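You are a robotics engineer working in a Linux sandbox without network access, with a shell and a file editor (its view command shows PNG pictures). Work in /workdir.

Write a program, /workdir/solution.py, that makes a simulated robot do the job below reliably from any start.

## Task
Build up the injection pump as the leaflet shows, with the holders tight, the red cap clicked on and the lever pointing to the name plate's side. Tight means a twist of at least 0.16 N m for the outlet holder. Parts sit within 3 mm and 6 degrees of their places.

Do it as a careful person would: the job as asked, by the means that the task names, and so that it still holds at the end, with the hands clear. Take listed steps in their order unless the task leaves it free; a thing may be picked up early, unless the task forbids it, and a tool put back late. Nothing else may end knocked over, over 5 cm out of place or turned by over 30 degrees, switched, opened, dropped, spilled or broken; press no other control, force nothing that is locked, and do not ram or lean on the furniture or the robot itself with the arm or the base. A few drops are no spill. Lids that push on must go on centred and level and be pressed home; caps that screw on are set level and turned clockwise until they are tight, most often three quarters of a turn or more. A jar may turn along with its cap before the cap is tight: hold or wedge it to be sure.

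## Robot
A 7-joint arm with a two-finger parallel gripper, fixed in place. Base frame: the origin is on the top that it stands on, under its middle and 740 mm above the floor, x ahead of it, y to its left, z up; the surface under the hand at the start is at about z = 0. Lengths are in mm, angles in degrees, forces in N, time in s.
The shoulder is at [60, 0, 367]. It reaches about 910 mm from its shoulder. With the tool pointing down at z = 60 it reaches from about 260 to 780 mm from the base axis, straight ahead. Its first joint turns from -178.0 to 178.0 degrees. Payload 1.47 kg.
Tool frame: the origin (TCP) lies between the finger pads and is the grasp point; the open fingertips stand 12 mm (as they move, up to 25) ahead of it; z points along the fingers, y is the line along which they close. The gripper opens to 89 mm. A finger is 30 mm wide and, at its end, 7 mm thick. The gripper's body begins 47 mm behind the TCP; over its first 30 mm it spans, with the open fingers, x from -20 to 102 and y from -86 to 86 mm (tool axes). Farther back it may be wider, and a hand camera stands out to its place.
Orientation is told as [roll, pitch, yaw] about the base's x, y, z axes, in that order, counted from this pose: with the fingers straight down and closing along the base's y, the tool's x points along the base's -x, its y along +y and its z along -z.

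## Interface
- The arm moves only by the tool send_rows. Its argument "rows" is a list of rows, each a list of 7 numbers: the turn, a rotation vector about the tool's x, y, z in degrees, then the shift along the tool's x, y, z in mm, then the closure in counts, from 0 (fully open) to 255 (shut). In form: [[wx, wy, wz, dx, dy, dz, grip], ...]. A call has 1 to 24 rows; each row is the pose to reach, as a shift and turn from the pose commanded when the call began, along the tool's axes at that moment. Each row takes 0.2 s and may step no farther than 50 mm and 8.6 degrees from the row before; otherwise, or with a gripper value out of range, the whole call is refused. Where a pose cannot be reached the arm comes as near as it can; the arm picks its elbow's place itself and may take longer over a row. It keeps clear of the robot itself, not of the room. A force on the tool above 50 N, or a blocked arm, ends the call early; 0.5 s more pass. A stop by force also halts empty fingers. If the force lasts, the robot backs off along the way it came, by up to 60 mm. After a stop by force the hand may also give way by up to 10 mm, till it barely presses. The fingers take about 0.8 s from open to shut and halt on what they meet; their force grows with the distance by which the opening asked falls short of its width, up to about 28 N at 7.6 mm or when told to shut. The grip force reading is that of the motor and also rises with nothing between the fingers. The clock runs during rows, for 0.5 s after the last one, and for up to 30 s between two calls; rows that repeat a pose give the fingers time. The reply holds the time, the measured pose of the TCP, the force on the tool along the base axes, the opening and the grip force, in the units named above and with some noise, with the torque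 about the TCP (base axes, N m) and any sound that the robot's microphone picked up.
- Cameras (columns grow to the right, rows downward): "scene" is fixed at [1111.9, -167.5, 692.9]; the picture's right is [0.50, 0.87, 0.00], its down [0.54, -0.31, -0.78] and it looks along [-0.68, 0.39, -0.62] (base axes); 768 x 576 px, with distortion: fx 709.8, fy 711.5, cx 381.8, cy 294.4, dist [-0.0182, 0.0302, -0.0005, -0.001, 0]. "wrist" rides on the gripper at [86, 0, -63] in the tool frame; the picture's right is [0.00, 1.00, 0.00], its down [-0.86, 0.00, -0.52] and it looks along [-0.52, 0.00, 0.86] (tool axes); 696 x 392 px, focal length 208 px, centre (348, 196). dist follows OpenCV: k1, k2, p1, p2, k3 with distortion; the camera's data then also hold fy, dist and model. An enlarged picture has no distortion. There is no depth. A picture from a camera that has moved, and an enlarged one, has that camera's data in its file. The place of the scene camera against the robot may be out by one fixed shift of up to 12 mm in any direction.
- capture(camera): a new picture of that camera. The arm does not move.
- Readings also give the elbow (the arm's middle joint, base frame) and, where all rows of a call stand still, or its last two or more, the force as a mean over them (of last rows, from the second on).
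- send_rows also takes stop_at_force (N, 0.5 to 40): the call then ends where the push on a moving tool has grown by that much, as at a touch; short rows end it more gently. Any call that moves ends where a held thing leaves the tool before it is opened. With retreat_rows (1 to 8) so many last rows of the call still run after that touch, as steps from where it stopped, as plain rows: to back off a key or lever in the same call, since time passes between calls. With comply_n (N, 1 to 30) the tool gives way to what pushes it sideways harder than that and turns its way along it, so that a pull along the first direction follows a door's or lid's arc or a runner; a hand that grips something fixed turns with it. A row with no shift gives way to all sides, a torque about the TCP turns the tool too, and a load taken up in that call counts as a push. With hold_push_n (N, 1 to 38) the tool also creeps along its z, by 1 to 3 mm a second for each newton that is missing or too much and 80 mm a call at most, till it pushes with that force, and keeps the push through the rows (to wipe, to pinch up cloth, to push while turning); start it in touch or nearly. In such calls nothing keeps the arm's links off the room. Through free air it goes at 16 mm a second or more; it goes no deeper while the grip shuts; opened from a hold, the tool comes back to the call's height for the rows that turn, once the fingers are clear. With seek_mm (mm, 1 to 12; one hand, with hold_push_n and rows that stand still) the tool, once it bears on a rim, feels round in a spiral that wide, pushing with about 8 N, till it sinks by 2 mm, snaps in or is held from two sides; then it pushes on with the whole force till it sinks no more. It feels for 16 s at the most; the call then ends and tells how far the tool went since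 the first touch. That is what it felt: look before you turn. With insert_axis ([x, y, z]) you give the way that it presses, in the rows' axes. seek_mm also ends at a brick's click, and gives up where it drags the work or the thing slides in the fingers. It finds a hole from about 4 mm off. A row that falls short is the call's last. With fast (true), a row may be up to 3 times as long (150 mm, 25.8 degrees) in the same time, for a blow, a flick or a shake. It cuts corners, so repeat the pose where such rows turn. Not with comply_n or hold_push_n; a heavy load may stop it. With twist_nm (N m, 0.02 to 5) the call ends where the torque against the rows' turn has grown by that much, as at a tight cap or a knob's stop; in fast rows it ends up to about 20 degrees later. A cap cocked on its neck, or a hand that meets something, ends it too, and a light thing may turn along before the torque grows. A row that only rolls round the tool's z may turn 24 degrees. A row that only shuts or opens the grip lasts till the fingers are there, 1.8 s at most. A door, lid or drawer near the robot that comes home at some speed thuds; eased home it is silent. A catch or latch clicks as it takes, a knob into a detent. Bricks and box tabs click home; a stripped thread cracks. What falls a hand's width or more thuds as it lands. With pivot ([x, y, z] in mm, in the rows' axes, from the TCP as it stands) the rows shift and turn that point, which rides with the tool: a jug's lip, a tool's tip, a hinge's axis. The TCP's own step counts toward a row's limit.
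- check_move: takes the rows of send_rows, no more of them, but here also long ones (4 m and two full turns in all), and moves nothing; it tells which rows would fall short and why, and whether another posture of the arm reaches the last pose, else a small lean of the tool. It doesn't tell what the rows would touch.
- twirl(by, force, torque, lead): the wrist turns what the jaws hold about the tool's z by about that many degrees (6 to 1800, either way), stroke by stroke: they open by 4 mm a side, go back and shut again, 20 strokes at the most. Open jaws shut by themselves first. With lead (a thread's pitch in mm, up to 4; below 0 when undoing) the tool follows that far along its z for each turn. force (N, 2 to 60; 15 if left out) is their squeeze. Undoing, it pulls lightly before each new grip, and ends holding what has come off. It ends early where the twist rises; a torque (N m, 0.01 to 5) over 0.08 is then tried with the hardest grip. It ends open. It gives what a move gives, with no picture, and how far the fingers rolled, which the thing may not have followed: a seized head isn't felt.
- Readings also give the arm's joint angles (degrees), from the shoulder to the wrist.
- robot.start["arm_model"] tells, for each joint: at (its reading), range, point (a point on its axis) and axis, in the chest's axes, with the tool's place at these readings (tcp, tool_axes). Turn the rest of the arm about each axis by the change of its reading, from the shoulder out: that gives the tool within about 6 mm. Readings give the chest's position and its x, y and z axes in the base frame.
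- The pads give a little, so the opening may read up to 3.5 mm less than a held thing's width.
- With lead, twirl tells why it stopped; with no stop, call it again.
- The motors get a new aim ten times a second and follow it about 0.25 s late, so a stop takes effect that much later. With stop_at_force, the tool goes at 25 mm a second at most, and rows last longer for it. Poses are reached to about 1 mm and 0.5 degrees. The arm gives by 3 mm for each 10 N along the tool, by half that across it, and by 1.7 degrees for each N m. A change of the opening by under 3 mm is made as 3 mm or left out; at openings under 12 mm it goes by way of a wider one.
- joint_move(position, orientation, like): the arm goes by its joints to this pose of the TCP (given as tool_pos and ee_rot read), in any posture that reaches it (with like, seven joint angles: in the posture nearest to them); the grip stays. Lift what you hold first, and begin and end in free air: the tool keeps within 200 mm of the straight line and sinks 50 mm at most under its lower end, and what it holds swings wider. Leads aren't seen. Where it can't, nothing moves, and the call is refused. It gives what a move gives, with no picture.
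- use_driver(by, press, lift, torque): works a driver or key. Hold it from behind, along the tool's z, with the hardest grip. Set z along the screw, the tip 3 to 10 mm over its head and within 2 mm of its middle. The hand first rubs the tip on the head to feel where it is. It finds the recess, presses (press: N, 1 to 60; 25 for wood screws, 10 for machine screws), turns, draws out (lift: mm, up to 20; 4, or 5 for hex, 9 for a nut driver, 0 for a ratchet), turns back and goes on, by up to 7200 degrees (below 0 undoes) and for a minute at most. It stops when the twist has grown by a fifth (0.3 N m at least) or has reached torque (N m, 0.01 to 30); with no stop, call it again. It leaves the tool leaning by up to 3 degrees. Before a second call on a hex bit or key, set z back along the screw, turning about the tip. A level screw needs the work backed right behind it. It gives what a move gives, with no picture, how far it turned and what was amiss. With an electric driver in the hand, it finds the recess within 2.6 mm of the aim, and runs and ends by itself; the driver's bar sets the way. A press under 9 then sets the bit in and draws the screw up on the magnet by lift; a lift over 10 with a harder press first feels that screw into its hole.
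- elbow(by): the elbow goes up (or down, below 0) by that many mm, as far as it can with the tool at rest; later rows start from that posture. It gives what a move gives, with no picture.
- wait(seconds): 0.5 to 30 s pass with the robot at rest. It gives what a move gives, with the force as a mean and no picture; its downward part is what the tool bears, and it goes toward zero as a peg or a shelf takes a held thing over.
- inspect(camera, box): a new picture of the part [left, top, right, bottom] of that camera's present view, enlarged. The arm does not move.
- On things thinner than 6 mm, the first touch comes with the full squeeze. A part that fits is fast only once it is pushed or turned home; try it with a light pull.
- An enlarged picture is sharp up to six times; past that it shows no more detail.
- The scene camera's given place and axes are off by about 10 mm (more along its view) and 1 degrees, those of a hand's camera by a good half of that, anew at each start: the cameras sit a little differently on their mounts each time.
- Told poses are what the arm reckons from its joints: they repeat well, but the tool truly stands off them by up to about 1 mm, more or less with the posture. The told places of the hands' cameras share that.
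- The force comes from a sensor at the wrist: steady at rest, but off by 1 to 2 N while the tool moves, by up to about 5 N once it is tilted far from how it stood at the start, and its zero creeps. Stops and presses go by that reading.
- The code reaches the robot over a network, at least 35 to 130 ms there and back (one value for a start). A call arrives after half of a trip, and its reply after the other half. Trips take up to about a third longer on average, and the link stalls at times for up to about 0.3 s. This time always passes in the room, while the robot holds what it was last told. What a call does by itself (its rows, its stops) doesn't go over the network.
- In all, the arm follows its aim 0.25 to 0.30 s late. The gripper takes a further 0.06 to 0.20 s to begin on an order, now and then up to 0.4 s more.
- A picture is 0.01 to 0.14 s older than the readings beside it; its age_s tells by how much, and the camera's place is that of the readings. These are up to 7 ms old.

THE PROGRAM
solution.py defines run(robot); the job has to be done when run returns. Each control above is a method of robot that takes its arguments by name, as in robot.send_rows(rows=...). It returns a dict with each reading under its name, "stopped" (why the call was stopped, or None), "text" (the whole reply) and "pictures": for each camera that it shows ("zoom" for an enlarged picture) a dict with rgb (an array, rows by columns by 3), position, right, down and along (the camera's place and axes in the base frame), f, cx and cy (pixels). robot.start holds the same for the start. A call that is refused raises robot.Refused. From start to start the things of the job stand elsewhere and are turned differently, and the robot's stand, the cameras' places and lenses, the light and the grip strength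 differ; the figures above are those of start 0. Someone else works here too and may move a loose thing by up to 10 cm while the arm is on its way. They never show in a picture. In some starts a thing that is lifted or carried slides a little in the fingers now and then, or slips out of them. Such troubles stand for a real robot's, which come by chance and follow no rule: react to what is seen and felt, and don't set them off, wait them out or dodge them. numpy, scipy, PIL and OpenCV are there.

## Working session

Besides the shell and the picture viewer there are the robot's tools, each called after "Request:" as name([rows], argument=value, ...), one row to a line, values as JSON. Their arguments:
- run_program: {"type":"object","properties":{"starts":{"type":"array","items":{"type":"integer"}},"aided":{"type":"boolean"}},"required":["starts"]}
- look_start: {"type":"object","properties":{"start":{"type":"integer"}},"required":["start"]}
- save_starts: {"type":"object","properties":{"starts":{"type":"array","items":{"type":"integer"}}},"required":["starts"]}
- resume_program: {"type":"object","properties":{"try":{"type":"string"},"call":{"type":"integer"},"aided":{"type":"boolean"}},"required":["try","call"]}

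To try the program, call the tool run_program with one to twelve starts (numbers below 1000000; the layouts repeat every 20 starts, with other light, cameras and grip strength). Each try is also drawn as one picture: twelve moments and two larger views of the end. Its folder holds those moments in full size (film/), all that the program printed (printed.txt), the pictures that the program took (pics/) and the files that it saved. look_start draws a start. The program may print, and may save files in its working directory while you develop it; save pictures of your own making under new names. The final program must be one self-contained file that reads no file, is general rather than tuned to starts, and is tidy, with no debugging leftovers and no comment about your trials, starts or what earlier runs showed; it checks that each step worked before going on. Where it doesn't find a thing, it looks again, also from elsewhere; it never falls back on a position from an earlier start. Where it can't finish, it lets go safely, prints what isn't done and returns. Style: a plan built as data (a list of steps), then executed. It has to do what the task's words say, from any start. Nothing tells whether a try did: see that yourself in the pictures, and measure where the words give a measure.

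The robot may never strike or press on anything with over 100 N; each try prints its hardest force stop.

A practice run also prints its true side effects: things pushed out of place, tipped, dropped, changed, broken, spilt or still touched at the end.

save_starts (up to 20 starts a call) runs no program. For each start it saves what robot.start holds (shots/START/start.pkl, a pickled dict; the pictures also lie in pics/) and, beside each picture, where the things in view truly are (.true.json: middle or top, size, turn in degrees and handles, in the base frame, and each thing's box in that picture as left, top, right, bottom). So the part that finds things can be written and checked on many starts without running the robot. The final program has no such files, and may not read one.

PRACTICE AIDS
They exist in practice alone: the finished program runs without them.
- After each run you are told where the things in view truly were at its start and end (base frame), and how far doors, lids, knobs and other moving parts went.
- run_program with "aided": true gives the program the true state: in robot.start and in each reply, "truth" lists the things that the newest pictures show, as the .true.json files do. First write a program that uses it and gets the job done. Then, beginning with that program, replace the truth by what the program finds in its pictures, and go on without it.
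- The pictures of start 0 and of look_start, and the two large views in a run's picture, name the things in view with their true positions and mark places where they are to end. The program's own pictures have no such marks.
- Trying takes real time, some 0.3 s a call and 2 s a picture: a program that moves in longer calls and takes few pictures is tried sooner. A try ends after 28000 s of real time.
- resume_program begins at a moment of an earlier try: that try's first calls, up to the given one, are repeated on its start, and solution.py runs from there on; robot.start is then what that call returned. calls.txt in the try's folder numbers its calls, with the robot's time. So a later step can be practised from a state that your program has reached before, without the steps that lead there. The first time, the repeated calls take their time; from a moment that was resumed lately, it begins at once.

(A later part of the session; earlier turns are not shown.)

```bash
cd /workdir && cat src/a_geometry.py src/b_vision.py
```

```text
"""Builds up the in-line injection pump as its leaflet shows.

Every thing is a solid model. The models' edges are matched to pictures of the
wrist camera to find, measure and check the parts, and the same models keep the
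hand and the arm clear of the room. Lengths are in mm, angles in degrees, and a
pose is a 4 x 4 matrix in the robot's base frame.
"""
from contextlib import contextmanager
from dataclasses import dataclass, field, replace
from functools import lru_cache
from itertools import product, takewhile

import cv2
import numpy as np
from numpy.linalg import inv, norm
from scipy.optimize import least_squares
from scipy.spatial.transform import Rotation

UP = np.array([0.0, 0.0, 1.0])
FINGERS_DOWN = np.diag([-1.0, 1.0, -1.0, 1.0])


class Trouble(Exception):
    """A step did not work out; it may be tried again."""


# ------------------------------------------------------------------ poses

def shift(x=0.0, y=0.0, z=0.0):
    pose = np.eye(4)
    pose[:3, 3] = x, y, z
    return pose


def turn(axes, degrees):
    pose = np.eye(4)
    pose[:3, :3] = Rotation.from_euler(axes, degrees, degrees=True).as_matrix()
    return pose


def twist(six):
    """The pose for a shift (first three numbers) and a rotation vector, or the poses for a list of them."""
    six = np.array(six, float)
    pose = np.tile(np.eye(4), six.shape[:-1] + (1, 1))
    pose[..., :3, 3] = six[..., :3]
    pose[..., :3, :3] = Rotation.from_rotvec(six[..., 3:], degrees=True).as_matrix()
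    return pose


def between(start, end):
    """The shift and rotation vector from one pose to another, in the first one's axes."""
    step = inv(start) @ end
    return np.r_[step[:3, 3], Rotation.from_matrix(step[:3, :3]).as_rotvec(degrees=True)]


def moved(poses, by):
    poses = np.array(poses)
    poses[..., :3, 3] += by
    return poses


def carry(poses, points):
    """Points as they stand after one pose, or after each of many."""
    return points @ poses[..., :3, :3].swapaxes(-1, -2) + poses[..., None, :3, 3]


def unit(vectors):
    return vectors / (norm(vectors, axis=-1, keepdims=True) + 1e-12)


def angle(a, b):
    return np.degrees(np.arccos(np.clip(np.sum(unit(a) * unit(b), -1), -1, 1)))


def heading(vector):
    return np.degrees(np.arctan2(vector[..., 1], vector[..., 0]))


def grid(*axes):
    return np.stack(np.meshgrid(*axes, indexing="ij"), -1).reshape(-1, len(axes)).astype(float)


def spaced(low, high, spacing):
    return np.linspace(low, high, int(np.ceil(abs(high - low) / spacing)) + 1)


# ----------------------------------------------------------------- solids

class Box:
    """A box along the axes. Only exact pieces are used to measure a pose."""

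    def __init__(self, x, y, z, exact=False):
        self.low, self.high = np.sort(np.array([x, y, z], float)).T
        self.exact = exact

    def distance(self, points):
        out = np.maximum(self.low - points, points - self.high)
        return norm(np.maximum(out, 0), axis=-1) + np.minimum(out.max(-1), 0)

    def surface(self, spacing):
        points = grid(*(spaced(a, b, spacing) for a, b in zip(self.low, self.high)))
        return points[self.distance(points) > -1e-6]

    def edges(self, eye, spacing):
        for axis in range(3):
            values = list(zip(self.low, self.high))
            ticks = spaced(*values[axis], spacing)
            values[axis] = (ticks[1:] + ticks[:-1]) / 2
            points = grid(*values)
            yield points, np.tile(np.eye(3)[axis], (len(points), 1))


class Lathe:
    """An outline of (radius, height) pairs, turned about an upright axis."""
    CELL = 0.1

    def __init__(self, outline, at=(0, 0), exact=True):
        self.outline = np.array(outline, float)
        self.foot = np.array([*at, 0.0])
        self.exact = exact
        radius, bottom, top = self.outline[:, 0].max(), self.outline[:, 1].min(), self.outline[:, 1].max()
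        self.low = self.foot + (-radius, -radius, bottom)
        self.high = self.foot + (radius, radius, top)
        self.corner = np.array([0, bottom - 1])
        self.last_cell = np.round(np.array([radius + 1, top - bottom + 2]) / self.CELL)
        inside = np.zeros(self.last_cell[::-1].astype(int) + 1, np.uint8)
        cv2.fillPoly(inside, [np.round((self.outline - self.corner) / self.CELL).astype(np.int32)], 1)
        self.field = self.CELL * (cv2.distanceTransform(1 - inside, cv2.DIST_L2, 5)
                                  - cv2.distanceTransform(inside, cv2.DIST_L2, 5) + inside)

    def distance(self, points):
        x, y, z = np.moveaxis(points - self.foot, -1, 0)
        wanted = (np.stack([np.hypot(x, y), z], -1) - self.corner) / self.CELL
        cell = np.clip(wanted, 0, self.last_cell)
        index = (cell + 0.5).astype(int)
        value, beyond = self.field[index[..., 1], index[..., 0]], norm(wanted - cell, axis=-1) * self.CELL
        return np.where(beyond > 0, np.hypot(np.maximum(value - 1, 0), beyond + 1), value)

    def ring(self, radius, height, spacing):
        turns = spaced(0, 2 * np.pi, min(spacing / max(radius, 0.1), 0.6))[1:] + 0.03
        out = np.c_[np.cos(turns), np.sin(turns), 0 * turns]
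        return self.foot + radius * out + height * UP, np.cross(UP, out)

    def surface(self, spacing):
        return np.vstack([self.ring(*(a + share * (b - a)), spacing)[0]
                          for a, b in zip(self.outline, self.outline[1:])
                          for share in spaced(0, 1, spacing / norm(b - a))[1:]])

    def edges(self, eye, spacing):
        x, y, _ = eye - self.foot
        for radius, height in self.outline:
            if radius:
                yield self.ring(radius, height, spacing)
        for (radius, bottom), (other, top) in zip(self.outline, self.outline[1:]):
            if radius == other and top - bottom > 2.5 and np.hypot(x, y) > radius:
                heights = spaced(bottom + 0.5, top - 0.5, spacing)
                for side in (-1, 1):
                    limb = np.arctan2(y, x) + side * np.arccos(radius / np.hypot(x, y))
                    yield (self.foot + grid([radius * np.cos(limb)], [radius * np.sin(limb)], heights),
                           np.tile(UP, (len(heights), 1)))


def cylinder(radius, bottom, top, at=(0, 0), exact=False):
    return Lathe([(0, bottom), (radius, bottom), (radius, top), (0, top)], at, exact)


class Placed:
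    """A piece set at a pose within a larger shape."""

    def __init__(self, piece, pose):
        self.piece, self.pose, self.exact = piece, pose, piece.exact
        corners = carry(pose, grid(*zip(piece.low, piece.high)))
        self.low, self.high = corners.min(0), corners.max(0)

    def distance(self, points):
        return self.piece.distance(carry(inv(self.pose), points))

    def surface(self, spacing):
        return carry(self.pose, self.piece.surface(spacing))

    def edges(self, eye, spacing):
        for points, along in self.piece.edges(carry(inv(self.pose), eye[None])[0], spacing):
            yield carry(self.pose, points), along @ self.pose[:3, :3].T


class Shape:
    """A union of boxes and lathed pieces."""
    FAR = 30.0

    def __init__(self, *pieces):
        self.pieces = pieces
        self.low = np.min([piece.low for piece in pieces], 0)
        self.high = np.max([piece.high for piece in pieces], 0)
        self.middle = (self.low + self.high) / 2
        self.radius = norm(self.high - self.low) / 2
        self.corners = grid(*zip(self.low, self.high))

    def distance(self, points, far=FAR):
        """Signed distances of a list of points, capped at far."""
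        result = np.full(len(points), far)
        for piece in self.pieces:
            near = within(points, piece.low - far, piece.high + far)
            result[near] = np.minimum(result[near], piece.distance(points[near]))
        return result

    @lru_cache(maxsize=None)
    def surface(self, spacing=5.0):
        return np.vstack([piece.surface(spacing) for piece in self.pieces])

    def edges(self, eye, spacing, exact):
        """The edge points that show from the eye, and the edges' directions there."""
        found = [edge for piece in self.pieces if piece.exact or not exact for edge in piece.edges(eye, spacing)]
        points, along = (np.vstack(column) for column in zip(*found))
        shown = ~hidden(points, eye, [Thing(self, np.eye(4))], min(2 * self.radius, 120))
        return points[shown], along[shown]


def within(points, low, high):
    """The numbers of the points that lie in a box."""
    index = np.flatnonzero((points[:, 2] < high[2]) & (points[:, 2] > low[2]))
    for axis in (0, 1):
        values = points[index, axis]
        index = index[(values > low[axis]) & (values < high[axis])]
    return index


@dataclass(eq=False)
class Thing:
    shape: Shape
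    pose: np.ndarray
    kind: object = None

    @property
    def middle(self):
        return carry(self.pose, self.shape.middle[None])[0]


def distance(things, points, far=Shape.FAR):
    """For points in an array of any form, the distance to the nearest thing."""
    flat = points.reshape(-1, 3)
    result = np.full(len(flat), far)
    for thing in things:
        corners = carry(thing.pose, thing.shape.corners)
        near = within(flat, corners.min(0) - far, corners.max(0) + far)
        if len(near):
            local = carry(inv(thing.pose), flat[near])
            result[near] = np.minimum(result[near], thing.shape.distance(local, far))
    return result.reshape(points.shape[:-1])


def hidden(points, eye, things, reach):
    """Which points have one of the things on their way to the eye."""
    steps = np.r_[0.4, 0.9, 1.6, 2.6, np.arange(4, max(reach, 5), 3.0)]
    rays = points[:, None] + steps[:, None] * unit(eye - points)[:, None]
    return (distance(things, rays, far=0.5) < -0.15).any(1)


# ----------------------------------------------------------------- vision

class View:
    """A picture and the pose of its camera (x right, y down, z along)."""

    def __init__(self, picture, pose, gains=1.0):
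        self.pose, self.eye, self.focal = pose, pose[:3, 3], picture["f"]
        self.centre = np.array([picture["cx"], picture["cy"]]) - 0.5
        self.image = cv2.GaussianBlur((picture["rgb"] * gains).astype(np.float32), (0, 0), 0.8)
        self.size = np.array(self.image.shape[1::-1])

    def project(self, points):
        local = (points - self.eye) @ self.pose[:3, :3]
        return self.focal * local[..., :2] / np.maximum(local[..., 2:], 1) + self.centre

    def scale(self, point):
        """Pixels to the mm at a point."""
        return self.focal / max((point - self.eye) @ self.pose[:3, 2], 1)

    def shows(self, points, border=3):
        pixels = self.project(points)
        return ((pixels > border) & (pixels < self.size - border)).all(-1)

    def onto(self, pixels, point):
        """Where the rays of pixels meet the level of a point."""
        rays = np.insert((pixels - self.centre) / self.focal, 2, 1, -1) @ self.pose[:3, :3].T
        return self.eye + rays * (point - self.eye)[2] / rays[..., 2:]

    def colours(self, points, image=None):
        """What the picture, or another image of its size, holds at a table of points."""
        image = self.image if image is None else image
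        return cv2.remap(image, self.project(points).astype(np.float32), None, cv2.INTER_LINEAR)

    def sees(self, points, covers):
        """Which of the points lie in the picture with nothing in front of them."""
        shown = self.shows(points)
        if shown.any():
            depth = min(norm(points[shown] - self.eye, axis=1).min() - 40, 200)
            shown[shown] = ~hidden(points[shown], self.eye, covers, depth)
        return shown

    def silhouettes(self, things):
        mask = np.zeros(self.image.shape[:2], np.float32)
        for thing in things:
            for piece in thing.shape.pieces:
                points = carry(thing.pose, piece.surface(max(4, norm(piece.high - piece.low) / 12)))
                points = points[(points - self.eye) @ self.pose[:3, 2] > 25]
                if len(points):
                    cv2.fillConvexPoly(mask, cv2.convexHull(np.round(self.project(points)).astype(np.int32)), 1)
        return mask

    def patch(self, point, cell, half, tint, thinning=0):
        """Maps of the edges and of a tint round a point, in cells of so many mm; and their zoom."""
        zoom = 1 / (cell * self.scale(point))
        warp, size = np.c_[zoom * np.eye(2), half - zoom * self.project(point)], (2 * half + 1,) * 2
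        image = cv2.warpAffine(cv2.GaussianBlur(self.image, (0, 0), 0.6 / zoom), warp, size,
                               borderMode=cv2.BORDER_REPLICATE)
        maps = np.dstack([edge_directions(image, thinning), likeness(image, tint) if tint else np.zeros(size)])
        inside = cv2.warpAffine(np.ones(self.image.shape[:2], np.float32), warp, size)
        return (maps * inside[..., None]).astype(np.float32), zoom

    def outline(self, shape, pose, spacing, exact):
        """A shape's visible edge points in its own axes, their pixels, and the edges' normals there."""
        points, along = shape.edges(carry(inv(pose), self.eye[None])[0], spacing, exact)
        pixels = self.project(carry(pose, points))
        tangents = unit(self.project(carry(pose, points + 0.05 * along)) - pixels)
        cells = np.round(pixels / (spacing * self.scale(pose[:3, 3])))
        kept = slice(None) if exact else np.unique(cells, axis=0, return_index=True)[1]
        return points[kept], pixels[kept], tangents[kept, ::-1] * (1, -1)

    def edges_across(self, pixels, normals, reach):
        """How far along each normal the nearest clear edge lies, and whether there is one."""
        steps = np.arange(-int(reach) - 2, int(reach) + 3)
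        profile = 0
        for aside in (-1.5, 0, 1.5):
            at = pixels[:, None] + steps[:, None] * normals[:, None] + aside * (normals[:, None, ::-1] * (1, -1))
            profile = profile + cv2.remap(self.image, at.astype(np.float32), None, cv2.INTER_LINEAR,
                                          borderMode=cv2.BORDER_REPLICATE) / 3
        slope = norm(profile[:, 2:] - profile[:, :-2], axis=2) / 2
        before, here, after = slope[:, :-2], slope[:, 1:-1], slope[:, 2:]
        peaks = np.where((here >= before) & (here >= after), here * np.exp(-(steps[2:-2] / reach) ** 2), 0)
        best = np.arange(len(pixels)), peaks.argmax(1)
        between_pixels = 0.5 * (before - after) / np.minimum(before - 2 * here + after, -1e-6)
        return steps[2:-2][best[1]] + between_pixels[best], peaks[best] > 1.5


def edge_directions(patch, thinning=0):
    """For each pixel, the doubled angle of the edge there as a vector that grows to 1 with its contrast.

    Thinning weakens smooth shading against sharp edges.
    """
    dx, dy = (cv2.Sobel(patch, cv2.CV_32F, *order, scale=1 / 8) for order in ((1, 0), (0, 1)))
    xx, yy, xy = (dx * dx).sum(2), (dy * dy).sum(2), (dx * dy).sum(2)
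    grain, around = np.percentile((xx + yy)[::3, ::3], 30), cv2.GaussianBlur(xx + yy, (0, 0), 1.2)
    return np.dstack([xx - yy, 2 * xy]) / (xx + yy + 6 + 6 * min(grain, 3) + thinning * around)[..., None]


def doubled(normals):
    return np.c_[normals[:, 0] ** 2 - normals[:, 1] ** 2, 2 * normals.prod(1), np.zeros(len(normals))]


def likeness(image, tint):
    """How near each pixel comes to a tint, from 0 to 1."""
    logs = np.log(image + 4)
    return np.exp(-(norm(logs[..., ::2] - logs[..., 1:2] - tint, axis=-1) / (0.14 + 0.42 * norm(tint))) ** 2)


def search(view, shape, poses, reach, cell, tint=None, tinted=None):
    """Slides the shape in each of the poses along the level; gives the best score and the pose with it.

    The score tells how well the edges agree and, with a tint, how much of the shape or its tinted piece has it.
    """
    middle = Thing(shape, poses[0]).middle
    inner, slack = int(1.3 * shape.radius / cell) + 3, int(reach / cell) + 1
    maps, zoom = view.patch(middle, cell, inner + slack, tint)
    anchor, best = view.project(middle), (-1, poses[0])
    for pose in poses:
        _, pixels, normals = view.outline(shape, pose, 2 * cell, exact=False)
        body = carry(pose, (tinted or shape).surface()) if tint else middle[None]
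        body = view.project(body[~hidden(body, view.eye, [Thing(shape, pose)], 8)] if tinted else body)
        template = np.zeros((2 * inner + 1, 2 * inner + 1, 3), np.float32)
        for at, weights in ((pixels, doubled(normals)), (body, np.tile([0, 0, 0.5], (len(body), 1)))):
            column, row = np.clip(np.round(zoom * (at - anchor)).astype(int) + inner, 0, 2 * inner).T
            np.add.at(template, (row, column), weights / len(at))
        _, score, _, place = cv2.minMaxLoc(cv2.matchTemplate(maps, template, cv2.TM_CCORR))
        if score > best[0]:
            spot = Thing(shape, pose).middle
            found = view.onto(view.project(spot) + (np.array(place) - slack) / zoom, spot)
            best = score, moved(pose, found - spot)
    return best


@dataclass
class Evidence:
    """What a picture says about a part that is thought to be there."""
    shown: float = 0.0    # the share of its edges that can be seen
    length: float = 0.0   # their length
    edges: float = 0.0    # how well the picture's edges follow them, up to 1
    colour: float = 0.0   # how much of it has its colour, up to 1


def evidence(view, part, covers, cell=0.7):
    points, pixels, normals = view.outline(part.shape, part.pose, 1.5, exact=False)
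    body = carry(part.pose, part.shape.surface(4.0))
    shown, body = view.sees(carry(part.pose, points), covers), body[view.sees(body, covers)]
    if shown.sum() < 10 or not len(body):
        return Evidence()
    half = int(1.4 * part.shape.radius / cell)
    maps, zoom = view.patch(part.middle, cell, half, part.kind.tint)
    on_edges, on_body = (cv2.remap(maps, (zoom * (at[None] - view.project(part.middle)) + half).astype(np.float32),
                                   None, cv2.INTER_LINEAR)[0] for at in (pixels[shown], view.project(body)))
    return Evidence(shown.mean(), 1.5 * shown.sum(), (on_edges * doubled(normals[shown])).sum(1).mean(),
                    on_body[:, 2].mean())


def likeliest(view, shape, poses, covers, cell=0.6):
    """Of many poses close to the first, the one whose edges the picture follows best."""
    points, _, normals = view.outline(shape, poses[0], 1.5, exact=True)
    shown = view.sees(carry(poses[0], points), covers)
    if shown.sum() < 10:
        return poses[0]
    middle, half = Thing(shape, poses[0]).middle, int((1.4 * shape.radius + 20) / cell)
    maps, zoom = view.patch(middle, cell, half, None, thinning=6)
    at = zoom * (view.project(carry(poses, points[shown])) - view.project(middle)) + half
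    scores = (cv2.remap(maps, at.astype(np.float32), None, cv2.INTER_LINEAR) * doubled(normals[shown])).sum(-1)
    return poses[scores.mean(1).argmax()]


def steps_to(limit, step):
    """Values from 0 out to the limit on either side."""
    return np.array(sorted(np.arange(-(limit // step), limit // step + 1) * step, key=abs))


def best_of(rated):
    """The best of some pairs of a score and what it is for."""
    return max(rated, key=lambda pair: pair[0], default=(0, None))


def about_middle(shape, pose, changes, axes=np.eye(4)):
    """The pose after each of the changes, which act along the given axes at the shape's middle."""
    frame = moved(axes, Thing(shape, pose).middle - axes[:3, 3])
    return frame @ np.array(changes) @ inv(frame) @ pose


def refine(views, shape, pose, leeway, covers=(), axes=np.eye(4), reaches=(1.5, 0.9, 0.5, 0.3)):
    """Fits a pose to the pictures' edges; gives the share of the shape's edges that were found, and the pose.

    Leeway tells how far the pose may be off: three shifts and three turns along the given axes.
    """
    prior = np.diag(np.array(leeway, float) ** -2)
    change, fitted, share = np.zeros(6), pose, 0.0
    for reach in reaches:
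        nudged = about_middle(shape, pose, [twist(change + 0.01 * nudge) for nudge in np.eye(6)], axes)
        rows = []
        for view in views:
            scale = view.scale(Thing(shape, pose).middle)
            points, pixels, normals = view.outline(shape, fitted, max(1.2, 3 / scale), exact=True)
            shown = view.sees(carry(fitted, points), covers)
            if shown.any():
                points, pixels, normals = points[shown], pixels[shown], normals[shown]
                offsets, found = view.edges_across(pixels, normals, max(1.5, reach * scale))
                slopes = ((view.project(carry(nudged, points)) - pixels) * normals).sum(-1).T / 0.01
                rows.append(np.c_[np.c_[slopes, offsets] / max(0.4, reach * scale / 3), found])
        if sum(map(len, rows)) < 20:
            return 0.0, pose
        rows = np.vstack(rows)
        slopes, offsets, found, step = rows[:, :6], rows[:, 6], rows[:, 7], np.zeros(6)
        for _ in range(8):
            weighted = slopes.T * found / (1 + (offsets - slopes @ step) ** 2) * min(1, 40 / len(rows))
            step = np.linalg.solve(weighted @ slopes + prior, weighted @ offsets - prior @ change)
        change = change + step
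        fitted = about_middle(shape, pose, [twist(change)], axes)[0]
        share = float(np.mean(found * (abs(offsets - slopes @ step) < 2)))
    return share, fitted
```

```bash
cd /workdir && cat src/c_arm.py src/d_models.py
```

```text
# ---------------------------------------------------------- hand and arm

FULL_OPENING = 88.9
PAD_HALF_WIDTH, PAD_LENGTH = 15.0, 38.0
EYE = (86, 0, -63)  # the wrist camera, in the tool's axes
STAND = Thing(Shape(Box((-150, 141), (-136, 225), (68, 103)), cylinder(112, 0, 70),
                    cylinder(66, 100, 430, (60, 0)), cylinder(45, 100, 900, (-115, 180))), np.eye(4))


def fingertip(opening):
    """How far the fingertips stand ahead of the TCP; they swing on a linkage."""
    return np.sqrt(55 ** 2 - (opening / 2 - 9) ** 2) - 29.7


@lru_cache(maxsize=None)
def fingers(opening):
    """The two fingers in the tool's axes, their ends first."""
    half, tip = opening / 2, fingertip(opening)
    finger = [(15, half, half + 7, tip - 41, tip), (11, half + 7, half + 14, tip - 44, tip - 8.5),
              (12, half + 4, half + 19, tip - 70, tip - 40), (12, half + 19, half + 31, tip - 70, tip - 47),
              (12, half + 31, half + 42, tip - 70, tip - 56), (12, 20, 54 + 0.42 * opening, -80, tip - 62)]
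    return Shape(*(Box((-x, x), (side * inner, side * outer), (back, front))
                   for x, inner, outer, back, front in finger for side in (-1, 1)))


@lru_cache(maxsize=None)
def hand(opening):
    """The fingers with the gripper's body and its camera."""
    return Shape(*fingers(opening).pieces,
                 Box((-22, 22), (-52, 52), (-77, -47)), Box((-38, 38), (-52, 52), (-150, -77)),
                 Box((-60, -30), (-19, 19), (-130, -88)), Box((72, 108), (-18, 18), (-100, -58)),
                 Box((30, 85), (-10, 10), (-145, -90)), Box((-40, 40), (-56, 56), (-180, -150)))


@lru_cache(maxsize=None)
def hand_points(opening):
    """Points on the hand, and the room that each needs; only the fingers' ends may come close."""
    pieces = hand(opening).pieces
    ends = np.vstack([piece.surface(5.5) for piece in pieces[:4]])
    rest = np.vstack([piece.surface(13) for piece in pieces[4:]])
    return np.vstack([ends, rest]), np.r_[np.zeros(len(ends)), np.full(len(rest), 2.5)]


def told_pose(reading):
    return shift(*reading["tool_pos"]) @ turn("xyz", reading["ee_rot"]) @ FINGERS_DOWN


class Kinematics:
    """The arm's joints, for many postures at once."""
    MARGINS = np.array([12, 10, 100, 8, 36, 25, 13])

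    def __init__(self, start):
        model = start["arm_model"]
        chest = shift(*start["chest position"])
        chest[:3, :3] = np.transpose(start["chest axes"])
        self.home = np.array(model["at"], float)
        self.low, self.high = np.transpose(model["range"]) + np.array([self.MARGINS, -self.MARGINS])
        self.points = carry(chest, np.array(model["point"], float))
        self.axes = unit(np.array(model["axis"]) @ chest[:3, :3].T)
        self.tool = told_pose(start)

    def forward(self, postures):
        """The tool's poses, and each joint's point and axis."""
        pose = np.tile(np.eye(4), (len(postures), 1, 1))
        points, axes = [], []
        for point, axis, change in zip(self.points, self.axes, np.radians(postures - self.home).T):
            points.append(pose[:, :3] @ np.r_[point, 1])
            axes.append(pose[:, :3, :3] @ axis)
            cross = np.zeros((4, 4))
            cross[:3] = np.c_[np.cross(np.eye(3), axis), np.cross(point, axis)]
            change = change[:, None, None]
            pose = pose @ (np.eye(4) + np.sin(change) * cross + (1 - np.cos(change)) * (cross @ cross))
        return pose @ self.tool, np.stack(points, 1), np.stack(axes, 1)

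    def solve(self, poses, postures, rounds=30):
        """From given postures to ones that reach the poses, elbow up; also tells which are usable."""
        postures = np.array(postures, float)
        for round_ in range(rounds):
            tool, points, axes = self.forward(postures)
            spin = Rotation.from_matrix(poses[:, :3, :3] @ tool[:, :3, :3].swapaxes(1, 2)).as_rotvec()
            error = np.c_[(poses[:, :3, 3] - tool[:, :3, 3]) / 300, spin]
            jacobian = np.concatenate([np.cross(axes, tool[:, None, :3, 3] - points) / 300, axes], 2)
            wish = np.zeros_like(postures)
            if round_ < rounds - 5:
                wish[:, 2] = -0.15 * postures[:, 2]
                wish = np.radians(wish + 1.5 * (np.clip(postures, self.low + 14, self.high - 14) - postures))
            rest = error - np.einsum("nj,njk->nk", wish, jacobian)
            damped = jacobian.swapaxes(1, 2) @ jacobian + 2e-3 * np.eye(6)
            step = np.degrees(wish + (jacobian @ np.linalg.solve(damped, rest[..., None]))[..., 0])
            postures += step / np.maximum(1, abs(step).max(1, keepdims=True) / 25)
        return postures, (self.play(postures) > 0) & (norm(error, axis=1) < 1e-3)

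    def play(self, postures):
        """For each posture, how near a joint comes to the end of its range."""
        return np.minimum(postures - self.low, self.high - postures).min(1)

    def seeds(self, poses):
        """For each pose, postures to start solving from: the arm toward it, the wrist wound every way."""
        wrist = poses[:, :3] @ (0, 0, -240, 1) - self.points[0]
        wrists = grid([-80, 0, 80], [-120, 0, 120])
        seeds = np.tile([0.0, 15, 0, 110, 0, 55, 0], (len(poses), len(wrists), 1))
        seeds[..., 0] = heading(wrist)[:, None]
        seeds[..., [4, 6]] = wrists
        return seeds

    def balls(self, postures):
        """The tool's poses, and centres of balls that fill the forearm and the wrist."""
        tool, points, axes = self.forward(postures)
        forearm = [points[:, 5] - back * axes[:, 4] for back in range(0, 350, 40)]
        motor = [points[:, 5] + side * axes[:, 5] for side in (-40, 40)]
        flange = [points[:, 6] - back * axes[:, 6] for back in (30, 65, 100)]
        return tool, np.stack(forearm + motor + flange, 1)


class Arm:
    """The robot's controls, with moves planned round the things in the room."""
    LINK_RADIUS = 55.0
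    WIDE_GAP, NARROW_GAP = 14.0, 4.0

    def __init__(self, robot, obstacles):
        self.robot, self.obstacles = robot, obstacles
        self.reading = robot.start
        self.kinematics = Kinematics(robot.start)
        self.opening = FULL_OPENING
        self.held = None
        self.at_rest = True

    @property
    def pose(self):
        return told_pose(self.reading)

    @property
    def posture(self):
        return np.array(self.reading["joint angles"], float)

    @property
    def width(self):
        return round(self.reading["grip_width"])

    @property
    def downward(self):
        """Straight down, in the tool's axes."""
        return (-UP @ self.pose[:3, :3]).tolist()

    def call(self, control, **arguments):
        self.reading = getattr(self.robot, control)(**arguments)
        self.at_rest = control == "wait"
        return self.reading

    def rest(self):
        if not self.at_rest:
            self.call("wait", seconds=0.5)

    def send(self, steps, **options):
        closure = float(np.clip(255 * (1 - self.opening / FULL_OPENING), 0, 255))
        return self.call("send_rows", rows=[[*map(float, np.roll(step, 3)), closure] for step in steps], **options)

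    def grip(self, opening):
        self.opening = opening
        return self.send([np.zeros(6)] * 2)["grip_width"]

    def line(self, target, stride=20.0, **options):
        """Moves straight to a pose; tells whether a force or a limit cut the move short."""
        way = between(self.pose, target)
        count = int(np.clip(np.ceil(max(norm(way[:3]) / stride, norm(way[3:]) / 5)), 1, 23))
        steps = [way * min(1, (number + 1) / count) for number in range(count + 1)]
        return bool(self.send(steps, **options)["stopped"])

    def trim(self, target):
        """Takes out what is left of the way to a pose, unless the tool touches something."""
        free = np.array(self.reading["contact_force"])
        for _ in range(3):
            way = between(self.pose, target)
            if norm(way[:3]) < 0.55 and norm(way[3:]) < 0.4 or norm(self.reading["contact_force"] - free) > 2.5:
                break
            self.line(target)

    def room(self, tools, opening, obstacles):
        """For each pose of the tool, the gap between the hand and the obstacles."""
        points, needs = hand_points(opening)
        return np.concatenate([(distance(obstacles, carry(tools[first:first + 100], points)) - needs).min(1)
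                               for first in range(0, len(tools), 100)])

    def link_room(self, postures):
        """For each posture, the gap between the arm's links and the room."""
        balls = self.kinematics.balls(postures)[1]
        gaps = distance(self.obstacles(), balls, self.LINK_RADIUS + Shape.FAR)
        return np.minimum(gaps, balls[..., 2]).min(1) - self.LINK_RADIUS

    def body_room(self, postures):
        """For each posture, the gap that the arm, the hand and its load keep from the room."""
        tools = self.kinematics.forward(postures)[0]
        points, needs = hand_points(self.width)
        if self.held:
            load = carry(self.held.pose, self.held.shape.surface())
            points, needs = np.vstack([points, load]), np.r_[needs, np.zeros(len(load))]
        points = carry(tools, points)
        gaps = np.minimum(distance(self.obstacles(), points), points[..., 2]) - needs
        return np.minimum(gaps.min(1), self.link_room(postures))

    def postures_for(self, poses, then=(), spare=1.0):
        """For each pose the best posture and its cost, infinite where there is none.

        From that posture the arm can go on through the poses listed in then. With spare, it keeps more room.
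        """
        seeds = self.kinematics.seeds(poses)
        count = seeds.shape[1]
        postures, usable = self.kinematics.solve(np.repeat(poses, count, 0), seeds.reshape(-1, 7))
        onward = postures.copy()
        for later in (poses, *then):
            live = np.flatnonzero(usable)
            if len(live):
                reached, good = self.kinematics.solve(later[live // count], onward[live], 12)
                usable[live] = (good & (abs(reached - onward[live]).max(1) < 45)
                                & (self.kinematics.play(reached) > 3 * spare) & (self.link_room(reached) > 4 + 7 * spare))
                onward[live] = reached
        cost = norm((postures - self.posture) * [2, 2, 2, 2, 1, 1, 0.5], axis=1) + abs(postures[:, 2])
        cost = np.where(usable, cost, np.inf).reshape(-1, count)
        return postures.reshape(-1, count, 7)[np.arange(len(poses)), cost.argmin(1)], cost.min(1)

    def raised(self, posture, rise):
        """A posture with the tool higher, and nearer to the base where it would be out of reach."""
        tool = self.kinematics.forward(posture[None])[0][0]
        inward = unit((self.kinematics.points[0] - tool[:3, 3]) * (1, 1, 0))
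        poses = np.array([moved(tool, rise * (UP + share * inward)) for share in (0, 0.3, 0.8, -0.5)])
        postures, usable = self.kinematics.solve(poses, np.tile(posture, (len(poses), 1)), 15)
        return postures[usable][0] if usable.any() else posture

    def leg_room(self, start, end, ends):
        """The smallest gap on a leg; a route may leave and reach a tight spot without being faulted for it."""
        postures = np.linspace(start, end, int(norm((end - start) * [12, 12, 8, 9, 5, 5, 3]) / 14) + 2)
        from_ends = norm(postures[:, None] - ends, axis=-1)
        allowance = np.maximum(self.WIDE_GAP + 1.5 - self.body_room(ends) - 2 * from_ends, 0).max(1)
        return (self.body_room(postures) + allowance).min()

    def routes(self, goal):
        """Lists of postures that lead to the goal, the more direct ones first."""
        start = self.posture
        yield [goal]
        for rise in (50, 110, 190, 290):
            above_start, above_goal = self.raised(start, rise), self.raised(goal, rise)
            yield [self.raised((start + goal) / 2, rise), goal]
            yield [above_start, goal]
            yield [above_goal, goal]
            yield [above_start, above_goal, goal]
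            yield [above_start, self.raised((above_start + above_goal) / 2, rise), above_goal, goal]
        above_start, above_goal = self.raised(start, 110), self.raised(goal, 110)
        for stop in self.detours((start + goal) / 2):
            yield [above_start, stop, above_goal, goal]

    def detours(self, middle):
        """Postures scattered round a given one that leave plenty of room, the nearest first."""
        offsets = np.random.default_rng(0).normal(0, 35, (400, 7))
        stops = middle + offsets[np.argsort(norm(offsets, axis=1))]
        stops = stops[self.kinematics.play(stops) > 0]
        return stops[self.body_room(stops) > 25][:40] if len(stops) else []

    def swing(self, start, end, target=None):
        """Goes by the joints; in halves where the tool would stray far from a straight line or the arm refuses."""
        tools = self.kinematics.forward(np.linspace(start, end, 9))[0]
        places, target = tools[:, :3, 3], tools[-1] if target is None else target
        strays = norm(places - np.linspace(places[0], places[-1], 9), axis=1).max() > 110
        if not (strays or places[:, 2].min() < places[[0, -1], 2].min() - 30 or abs(end - start).max() > 160):
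            angles = Rotation.from_matrix((target @ FINGERS_DOWN)[:3, :3]).as_euler("xyz", degrees=True)
            try:
                self.call("joint_move", position=target[:3, 3].tolist(), orientation=angles.tolist(), like=end.tolist())
            except self.robot.Refused:
                note("refused", start.round(), end.round())  #DBG
                if abs(end - start).max() > 12:
                    return self.swing_in_halves(start, end, target)
                self.line(target)
            if self.reading["stopped"]:
                raise Trouble(f"the arm was stopped on its way: {self.reading['stopped']}")
        else:
            self.swing_in_halves(start, end, target)

    def swing_in_halves(self, start, end, target):
        self.swing(start, (start + end) / 2)
        self.swing((start + end) / 2, end, target)

    def travel(self, target, posture):
        """Takes the tool through free air to a pose, in the given posture; tells whether there was a way."""
        ends = np.array([self.posture, posture])
        best, best_gap = None, self.NARROW_GAP
        for route in self.routes(posture):
            legs = list(zip([ends[0]] + route, route))
            gaps = list(takewhile(lambda gap: gap > best_gap + 1, (self.leg_room(*leg, ends) for leg in legs)))
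            if len(gaps) == len(legs):
                best, best_gap = legs, min(gaps)
            if best_gap >= self.WIDE_GAP - 1:
                break
        if best is None:
            return False
        for start, end in best[:-1]:
            self.swing(start, end)
        self.swing(*best[-1], target)
        return norm(between(self.pose, target)) < 5

    def climb(self, height):
        """Takes the tool up to a height, where it is much lower."""
        if self.pose[2, 3] < height - 50:
            posture = self.raised(self.posture, height - self.pose[2, 3])
            self.travel(self.kinematics.forward(posture[None])[0][0], posture)


# ------------------------------------------------- the pump and its bench
# Pump axes: the origin is on the bench under the middle port, x points to the
# governor's end, and the name plate is on the side of -y.

PORTS = [(-58, 0), (0, 0), (58, 0)]
NECK, SHAFT, DIPSTICK_HOLE = (128, 20), (128, -22), (-112, 0)
PUMP = Shape(
    Box((-130, 154), (-57, 57), (0, 6)), Box((-84, 92), (-35, 35), (6, 55)), Box((-87, 87), (-23, 23), (55, 94)),
    Box((-76, 76), (-28, -23), (60, 88)), Box((92, 150), (-41, 41), (6, 66)), Box((-132, -90), (-24, 24), (6, 66)),
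    Box((-146, -132), (-24, 24), (10, 58)),
    *(cylinder(5.5, 6, 11, (x, y)) for x in (-120.5, 143.5) for y in (-47, 47)),
    *(Lathe([(0, 94), (13.5, 94), (13.5, 104.8), (12.3, 106), (9.25, 106), (8.25, 105), (0, 105)], port)
      for port in PORTS),
    Lathe([(0, 66), (14.5, 66), (14.5, 70.6), (10, 70.6), (10, 79.8), (8.8, 81), (6.4, 81), (0, 76)], NECK),
    cylinder(9, 66, 71, SHAFT, exact=True), Box((124, 132), (-26, -18), (71, 85.7), exact=True),
    Lathe([(0, 65), (4.87, 66), (0, 66)], DIPSTICK_HOLE))
PUMP_MARKS = Shape(*(piece for piece in PUMP.pieces if piece.exact))
BENCH_TOP = Box((-240, 440), (-425, 330), (-30, 0))
NEIGHBOUR = Shape(Box((-460, -243), (-80, 30), (0, 8)), Box((-440, -252), (-72, 22), (0, 105)),
                  *(Box((-660, -220), (108 + 0.6 * z, 420), (z, z + 30)) for z in range(0, 270, 30)),
                  Box((-900, 900), (420, 900), (0, 900)))
SHEET = Shape(Box((-210, 210), (0, 297), (-1, 0), exact=True))
SHEET_AND_PROP = Shape(Box((-213, 213), (-1.5, 300), (-60, 2)), Box((-213, 213), (60, 200), (-170, -60)))
SHEET_LEAN = shift(z=11) @ turn("x", 59)


def ring_mark(radius, height, at):
    return Lathe([(0, height - 0.5), (radius, height), (0, height)], at)


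BLOCK = Shape(Box((-75, 75), (-95, 95), (0, 46), exact=True), ring_mark(4, 46, (0, -75)),
              *(ring_mark(9, 46, (x, 75)) for x in (-50, 0, 50)))
WOOD = (0.25, -0.33)


# --------------------------------------------------------------- the parts
# Every part has its origin at its lower end and z upward, as it sits in the pump.

@dataclass(eq=False)
class Band:
    """A place to grip: the pads close along the frame's y and touch along its z, over the span."""
    width: float
    span: tuple
    frame: np.ndarray = field(default_factory=shift)
    spins: tuple = (0,)
    tilts: range = range(-180, 180, 15)
    price: float = 0.0  # for a grip that is less sure than it looks


@dataclass(eq=False)
class Kind:
    name: str
    shape: Shape
    tint: tuple          # log(red / green) and log(blue / green), less those of the bench
    rests: list          # its pose in each way in which it lies or stands, the usual one first
    bands: list
    drop: float          # from this high above its seat it is guided home
    entry: float         # this high above its seat it first meets the pump
    round: bool = True
    heavy: bool = False
    coiled: bool = False  # its outline does not show how it leans
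    odds: float = 0.6     # how a match with one of its unusual rests counts against one with the usual
    accent: object = None  # a small piece whose colour gives the part away

    @property
    def turns(self):
        """The turns about its own axis that leave it looking the same."""
        return np.array([turn("z", spin) for spin in range(0, 360 if self.round else 1, 15)])

    def shows_turn(self, rest):
        """Whether it looks different at this rest once it is turned on the spot."""
        return not self.round or abs(rest[2, 2]) < 0.999


def resting(tilt, height, roll=0):
    return shift(z=height) @ turn("xy", (roll, tilt))


def end_to_end(length, lean):
    """The grip on both ends of a part that lies with its top this many degrees below the level."""
    return Band(length + 0.4, (-2, 2), shift(z=length / 2) @ turn("x", 90 + lean), range(0, 360, 180), range(-60, 61, 10))


ELEMENT = Kind(
    "pumping element",
    Shape(Lathe([(0, 0), (4, 0), (4, 11), (8, 11), (8, 37.5), (11.5, 37.5), (11.5, 51.4), (10.9, 52), (5.75, 52),
                 (4.75, 51), (4.75, 41), (0, 41)])),
    (0, 0), [resting(0, 0), resting(180, 52), resting(82, 5.8)],
    [Band(23, (37.5, 51.4)), Band(16, (11, 37.5))], drop=15, entry=38)
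COPPER_RING = Kind("sealing ring", Shape(Lathe([(11.5, 9.8), (11.5, 11.2)])), (0.7, -0.25), [], [], drop=0, entry=0)
VALVE = Kind(
    "delivery valve",
    Shape(Lathe([(0, 0), (4.4, 0), (4.4, 9), (11.5, 9), (11.5, 12), (11.5, 20.4), (10.9, 21), (4.7, 21), (4.7, 30.5),
                 (3.2, 32), (0, 32)])),
    (0, 0), [resting(90, 11.5), resting(50, 3.4), resting(131, 23.5)],
    [Band(23, (9, 20.4))], drop=4, entry=9, accent=COPPER_RING)
SPRING = Kind(
    "delivery spring", Shape(Lathe([(5.2, 0.7), (7.7, 0.7), (7.7, 21.5), (5.2, 21.5), (5.2, 0.7)])),
    (-0.35, 0.4), [resting(0, 0), resting(90, 7.8)], [Band(15.6, (0, 21))], drop=4, entry=11, coiled=True)
HOLDER = Kind(
    "outlet holder",
    Shape(Lathe([(0, 30), (13.85, 30), (13.85, 1), (14.85, 0), (16.8, 0), (16.8, 39), (14.8, 41), (0, 41)]),
          cylinder(15.3, 41, 68), Lathe([(0, 68), (6.9, 68), (6.9, 77), (5.5, 80), (0, 80)])),
    (0.1, -0.42), [resting(96.6, 21), resting(90, 16.8), resting(0, 0)],
    [Band(33.6, (0, 39)), end_to_end(80, 6.6)], drop=0, entry=54, heavy=True)
CAP = Kind(
    "red cap", Shape(Lathe([(0, 15), (10, 15), (10, 0), (14.5, 0), (14.5, 17), (12.5, 19), (0, 19)])),
    (0.7, 0), [resting(0, 0), resting(180, 19), resting(90, 14.5)], [Band(29, (0, 17))], drop=2, entry=11, odds=2)
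LEVER = Kind(
    "lever",
    Shape(Lathe([(0, 0.3), (11, 0.3), (11, 12.9), (10.4, 13.5), (0, 13.5)]),
          Box((-4.8, 4.8), (-4.8, 4.8), (13.4, 13.5), exact=True),
          Box((9, 44.8), (-5, 5), (1, 6), exact=True), Box((9, 43.8), (-4, 4), (0, 7), exact=True),
          cylinder(3, 7, 12, (40, 0)), Lathe([(0, 12.15), (4.8, 12.45), (3, 16), (0, 16)], (40, 0))),
    (0, 0), [resting(0, 0), resting(176, 14.2), resting(7.8, 11, roll=90), resting(7.8, 11, roll=-90)],
    [Band(22, (0, 13), spins=range(0, 360, 30), tilts=range(-45, 46, 15)),
     Band(10, (-14, 14), shift(28, 0, 3.5) @ turn("y", 90), range(0, 360, 180)),
     Band(56.6, (1, 12), shift(16.9), (-97, -83, 83, 97), price=4)], drop=6, entry=16, round=False)
DIPSTICK = Kind(
    "dipstick",
    Shape(Lathe([(0, 0), (1.8, 0), (3, 1.2), (0, 1.2)]), cylinder(3, 1.2, 38),
          Lathe([(0, 38), (8, 38), (8, 41), (6.5, 41), (6.5, 62), (4.5, 64), (0, 64)])),
    (0.2, -1.15), [resting(93.7, 10.2), resting(0, 8), resting(180, 64)],
    [Band(13, (43, 62)), Band(6, (2, 36)), end_to_end(64, 3.7)], drop=18, entry=38)
KINDS = [ELEMENT, VALVE, SPRING, HOLDER, CAP, LEVER, DIPSTICK]
STATIONS = [(kind, shift(x, y, z)) for kind, y, z in ((VALVE, 25, 37), (SPRING, -25, 46)) for x in (-50, 0, 50)]
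```

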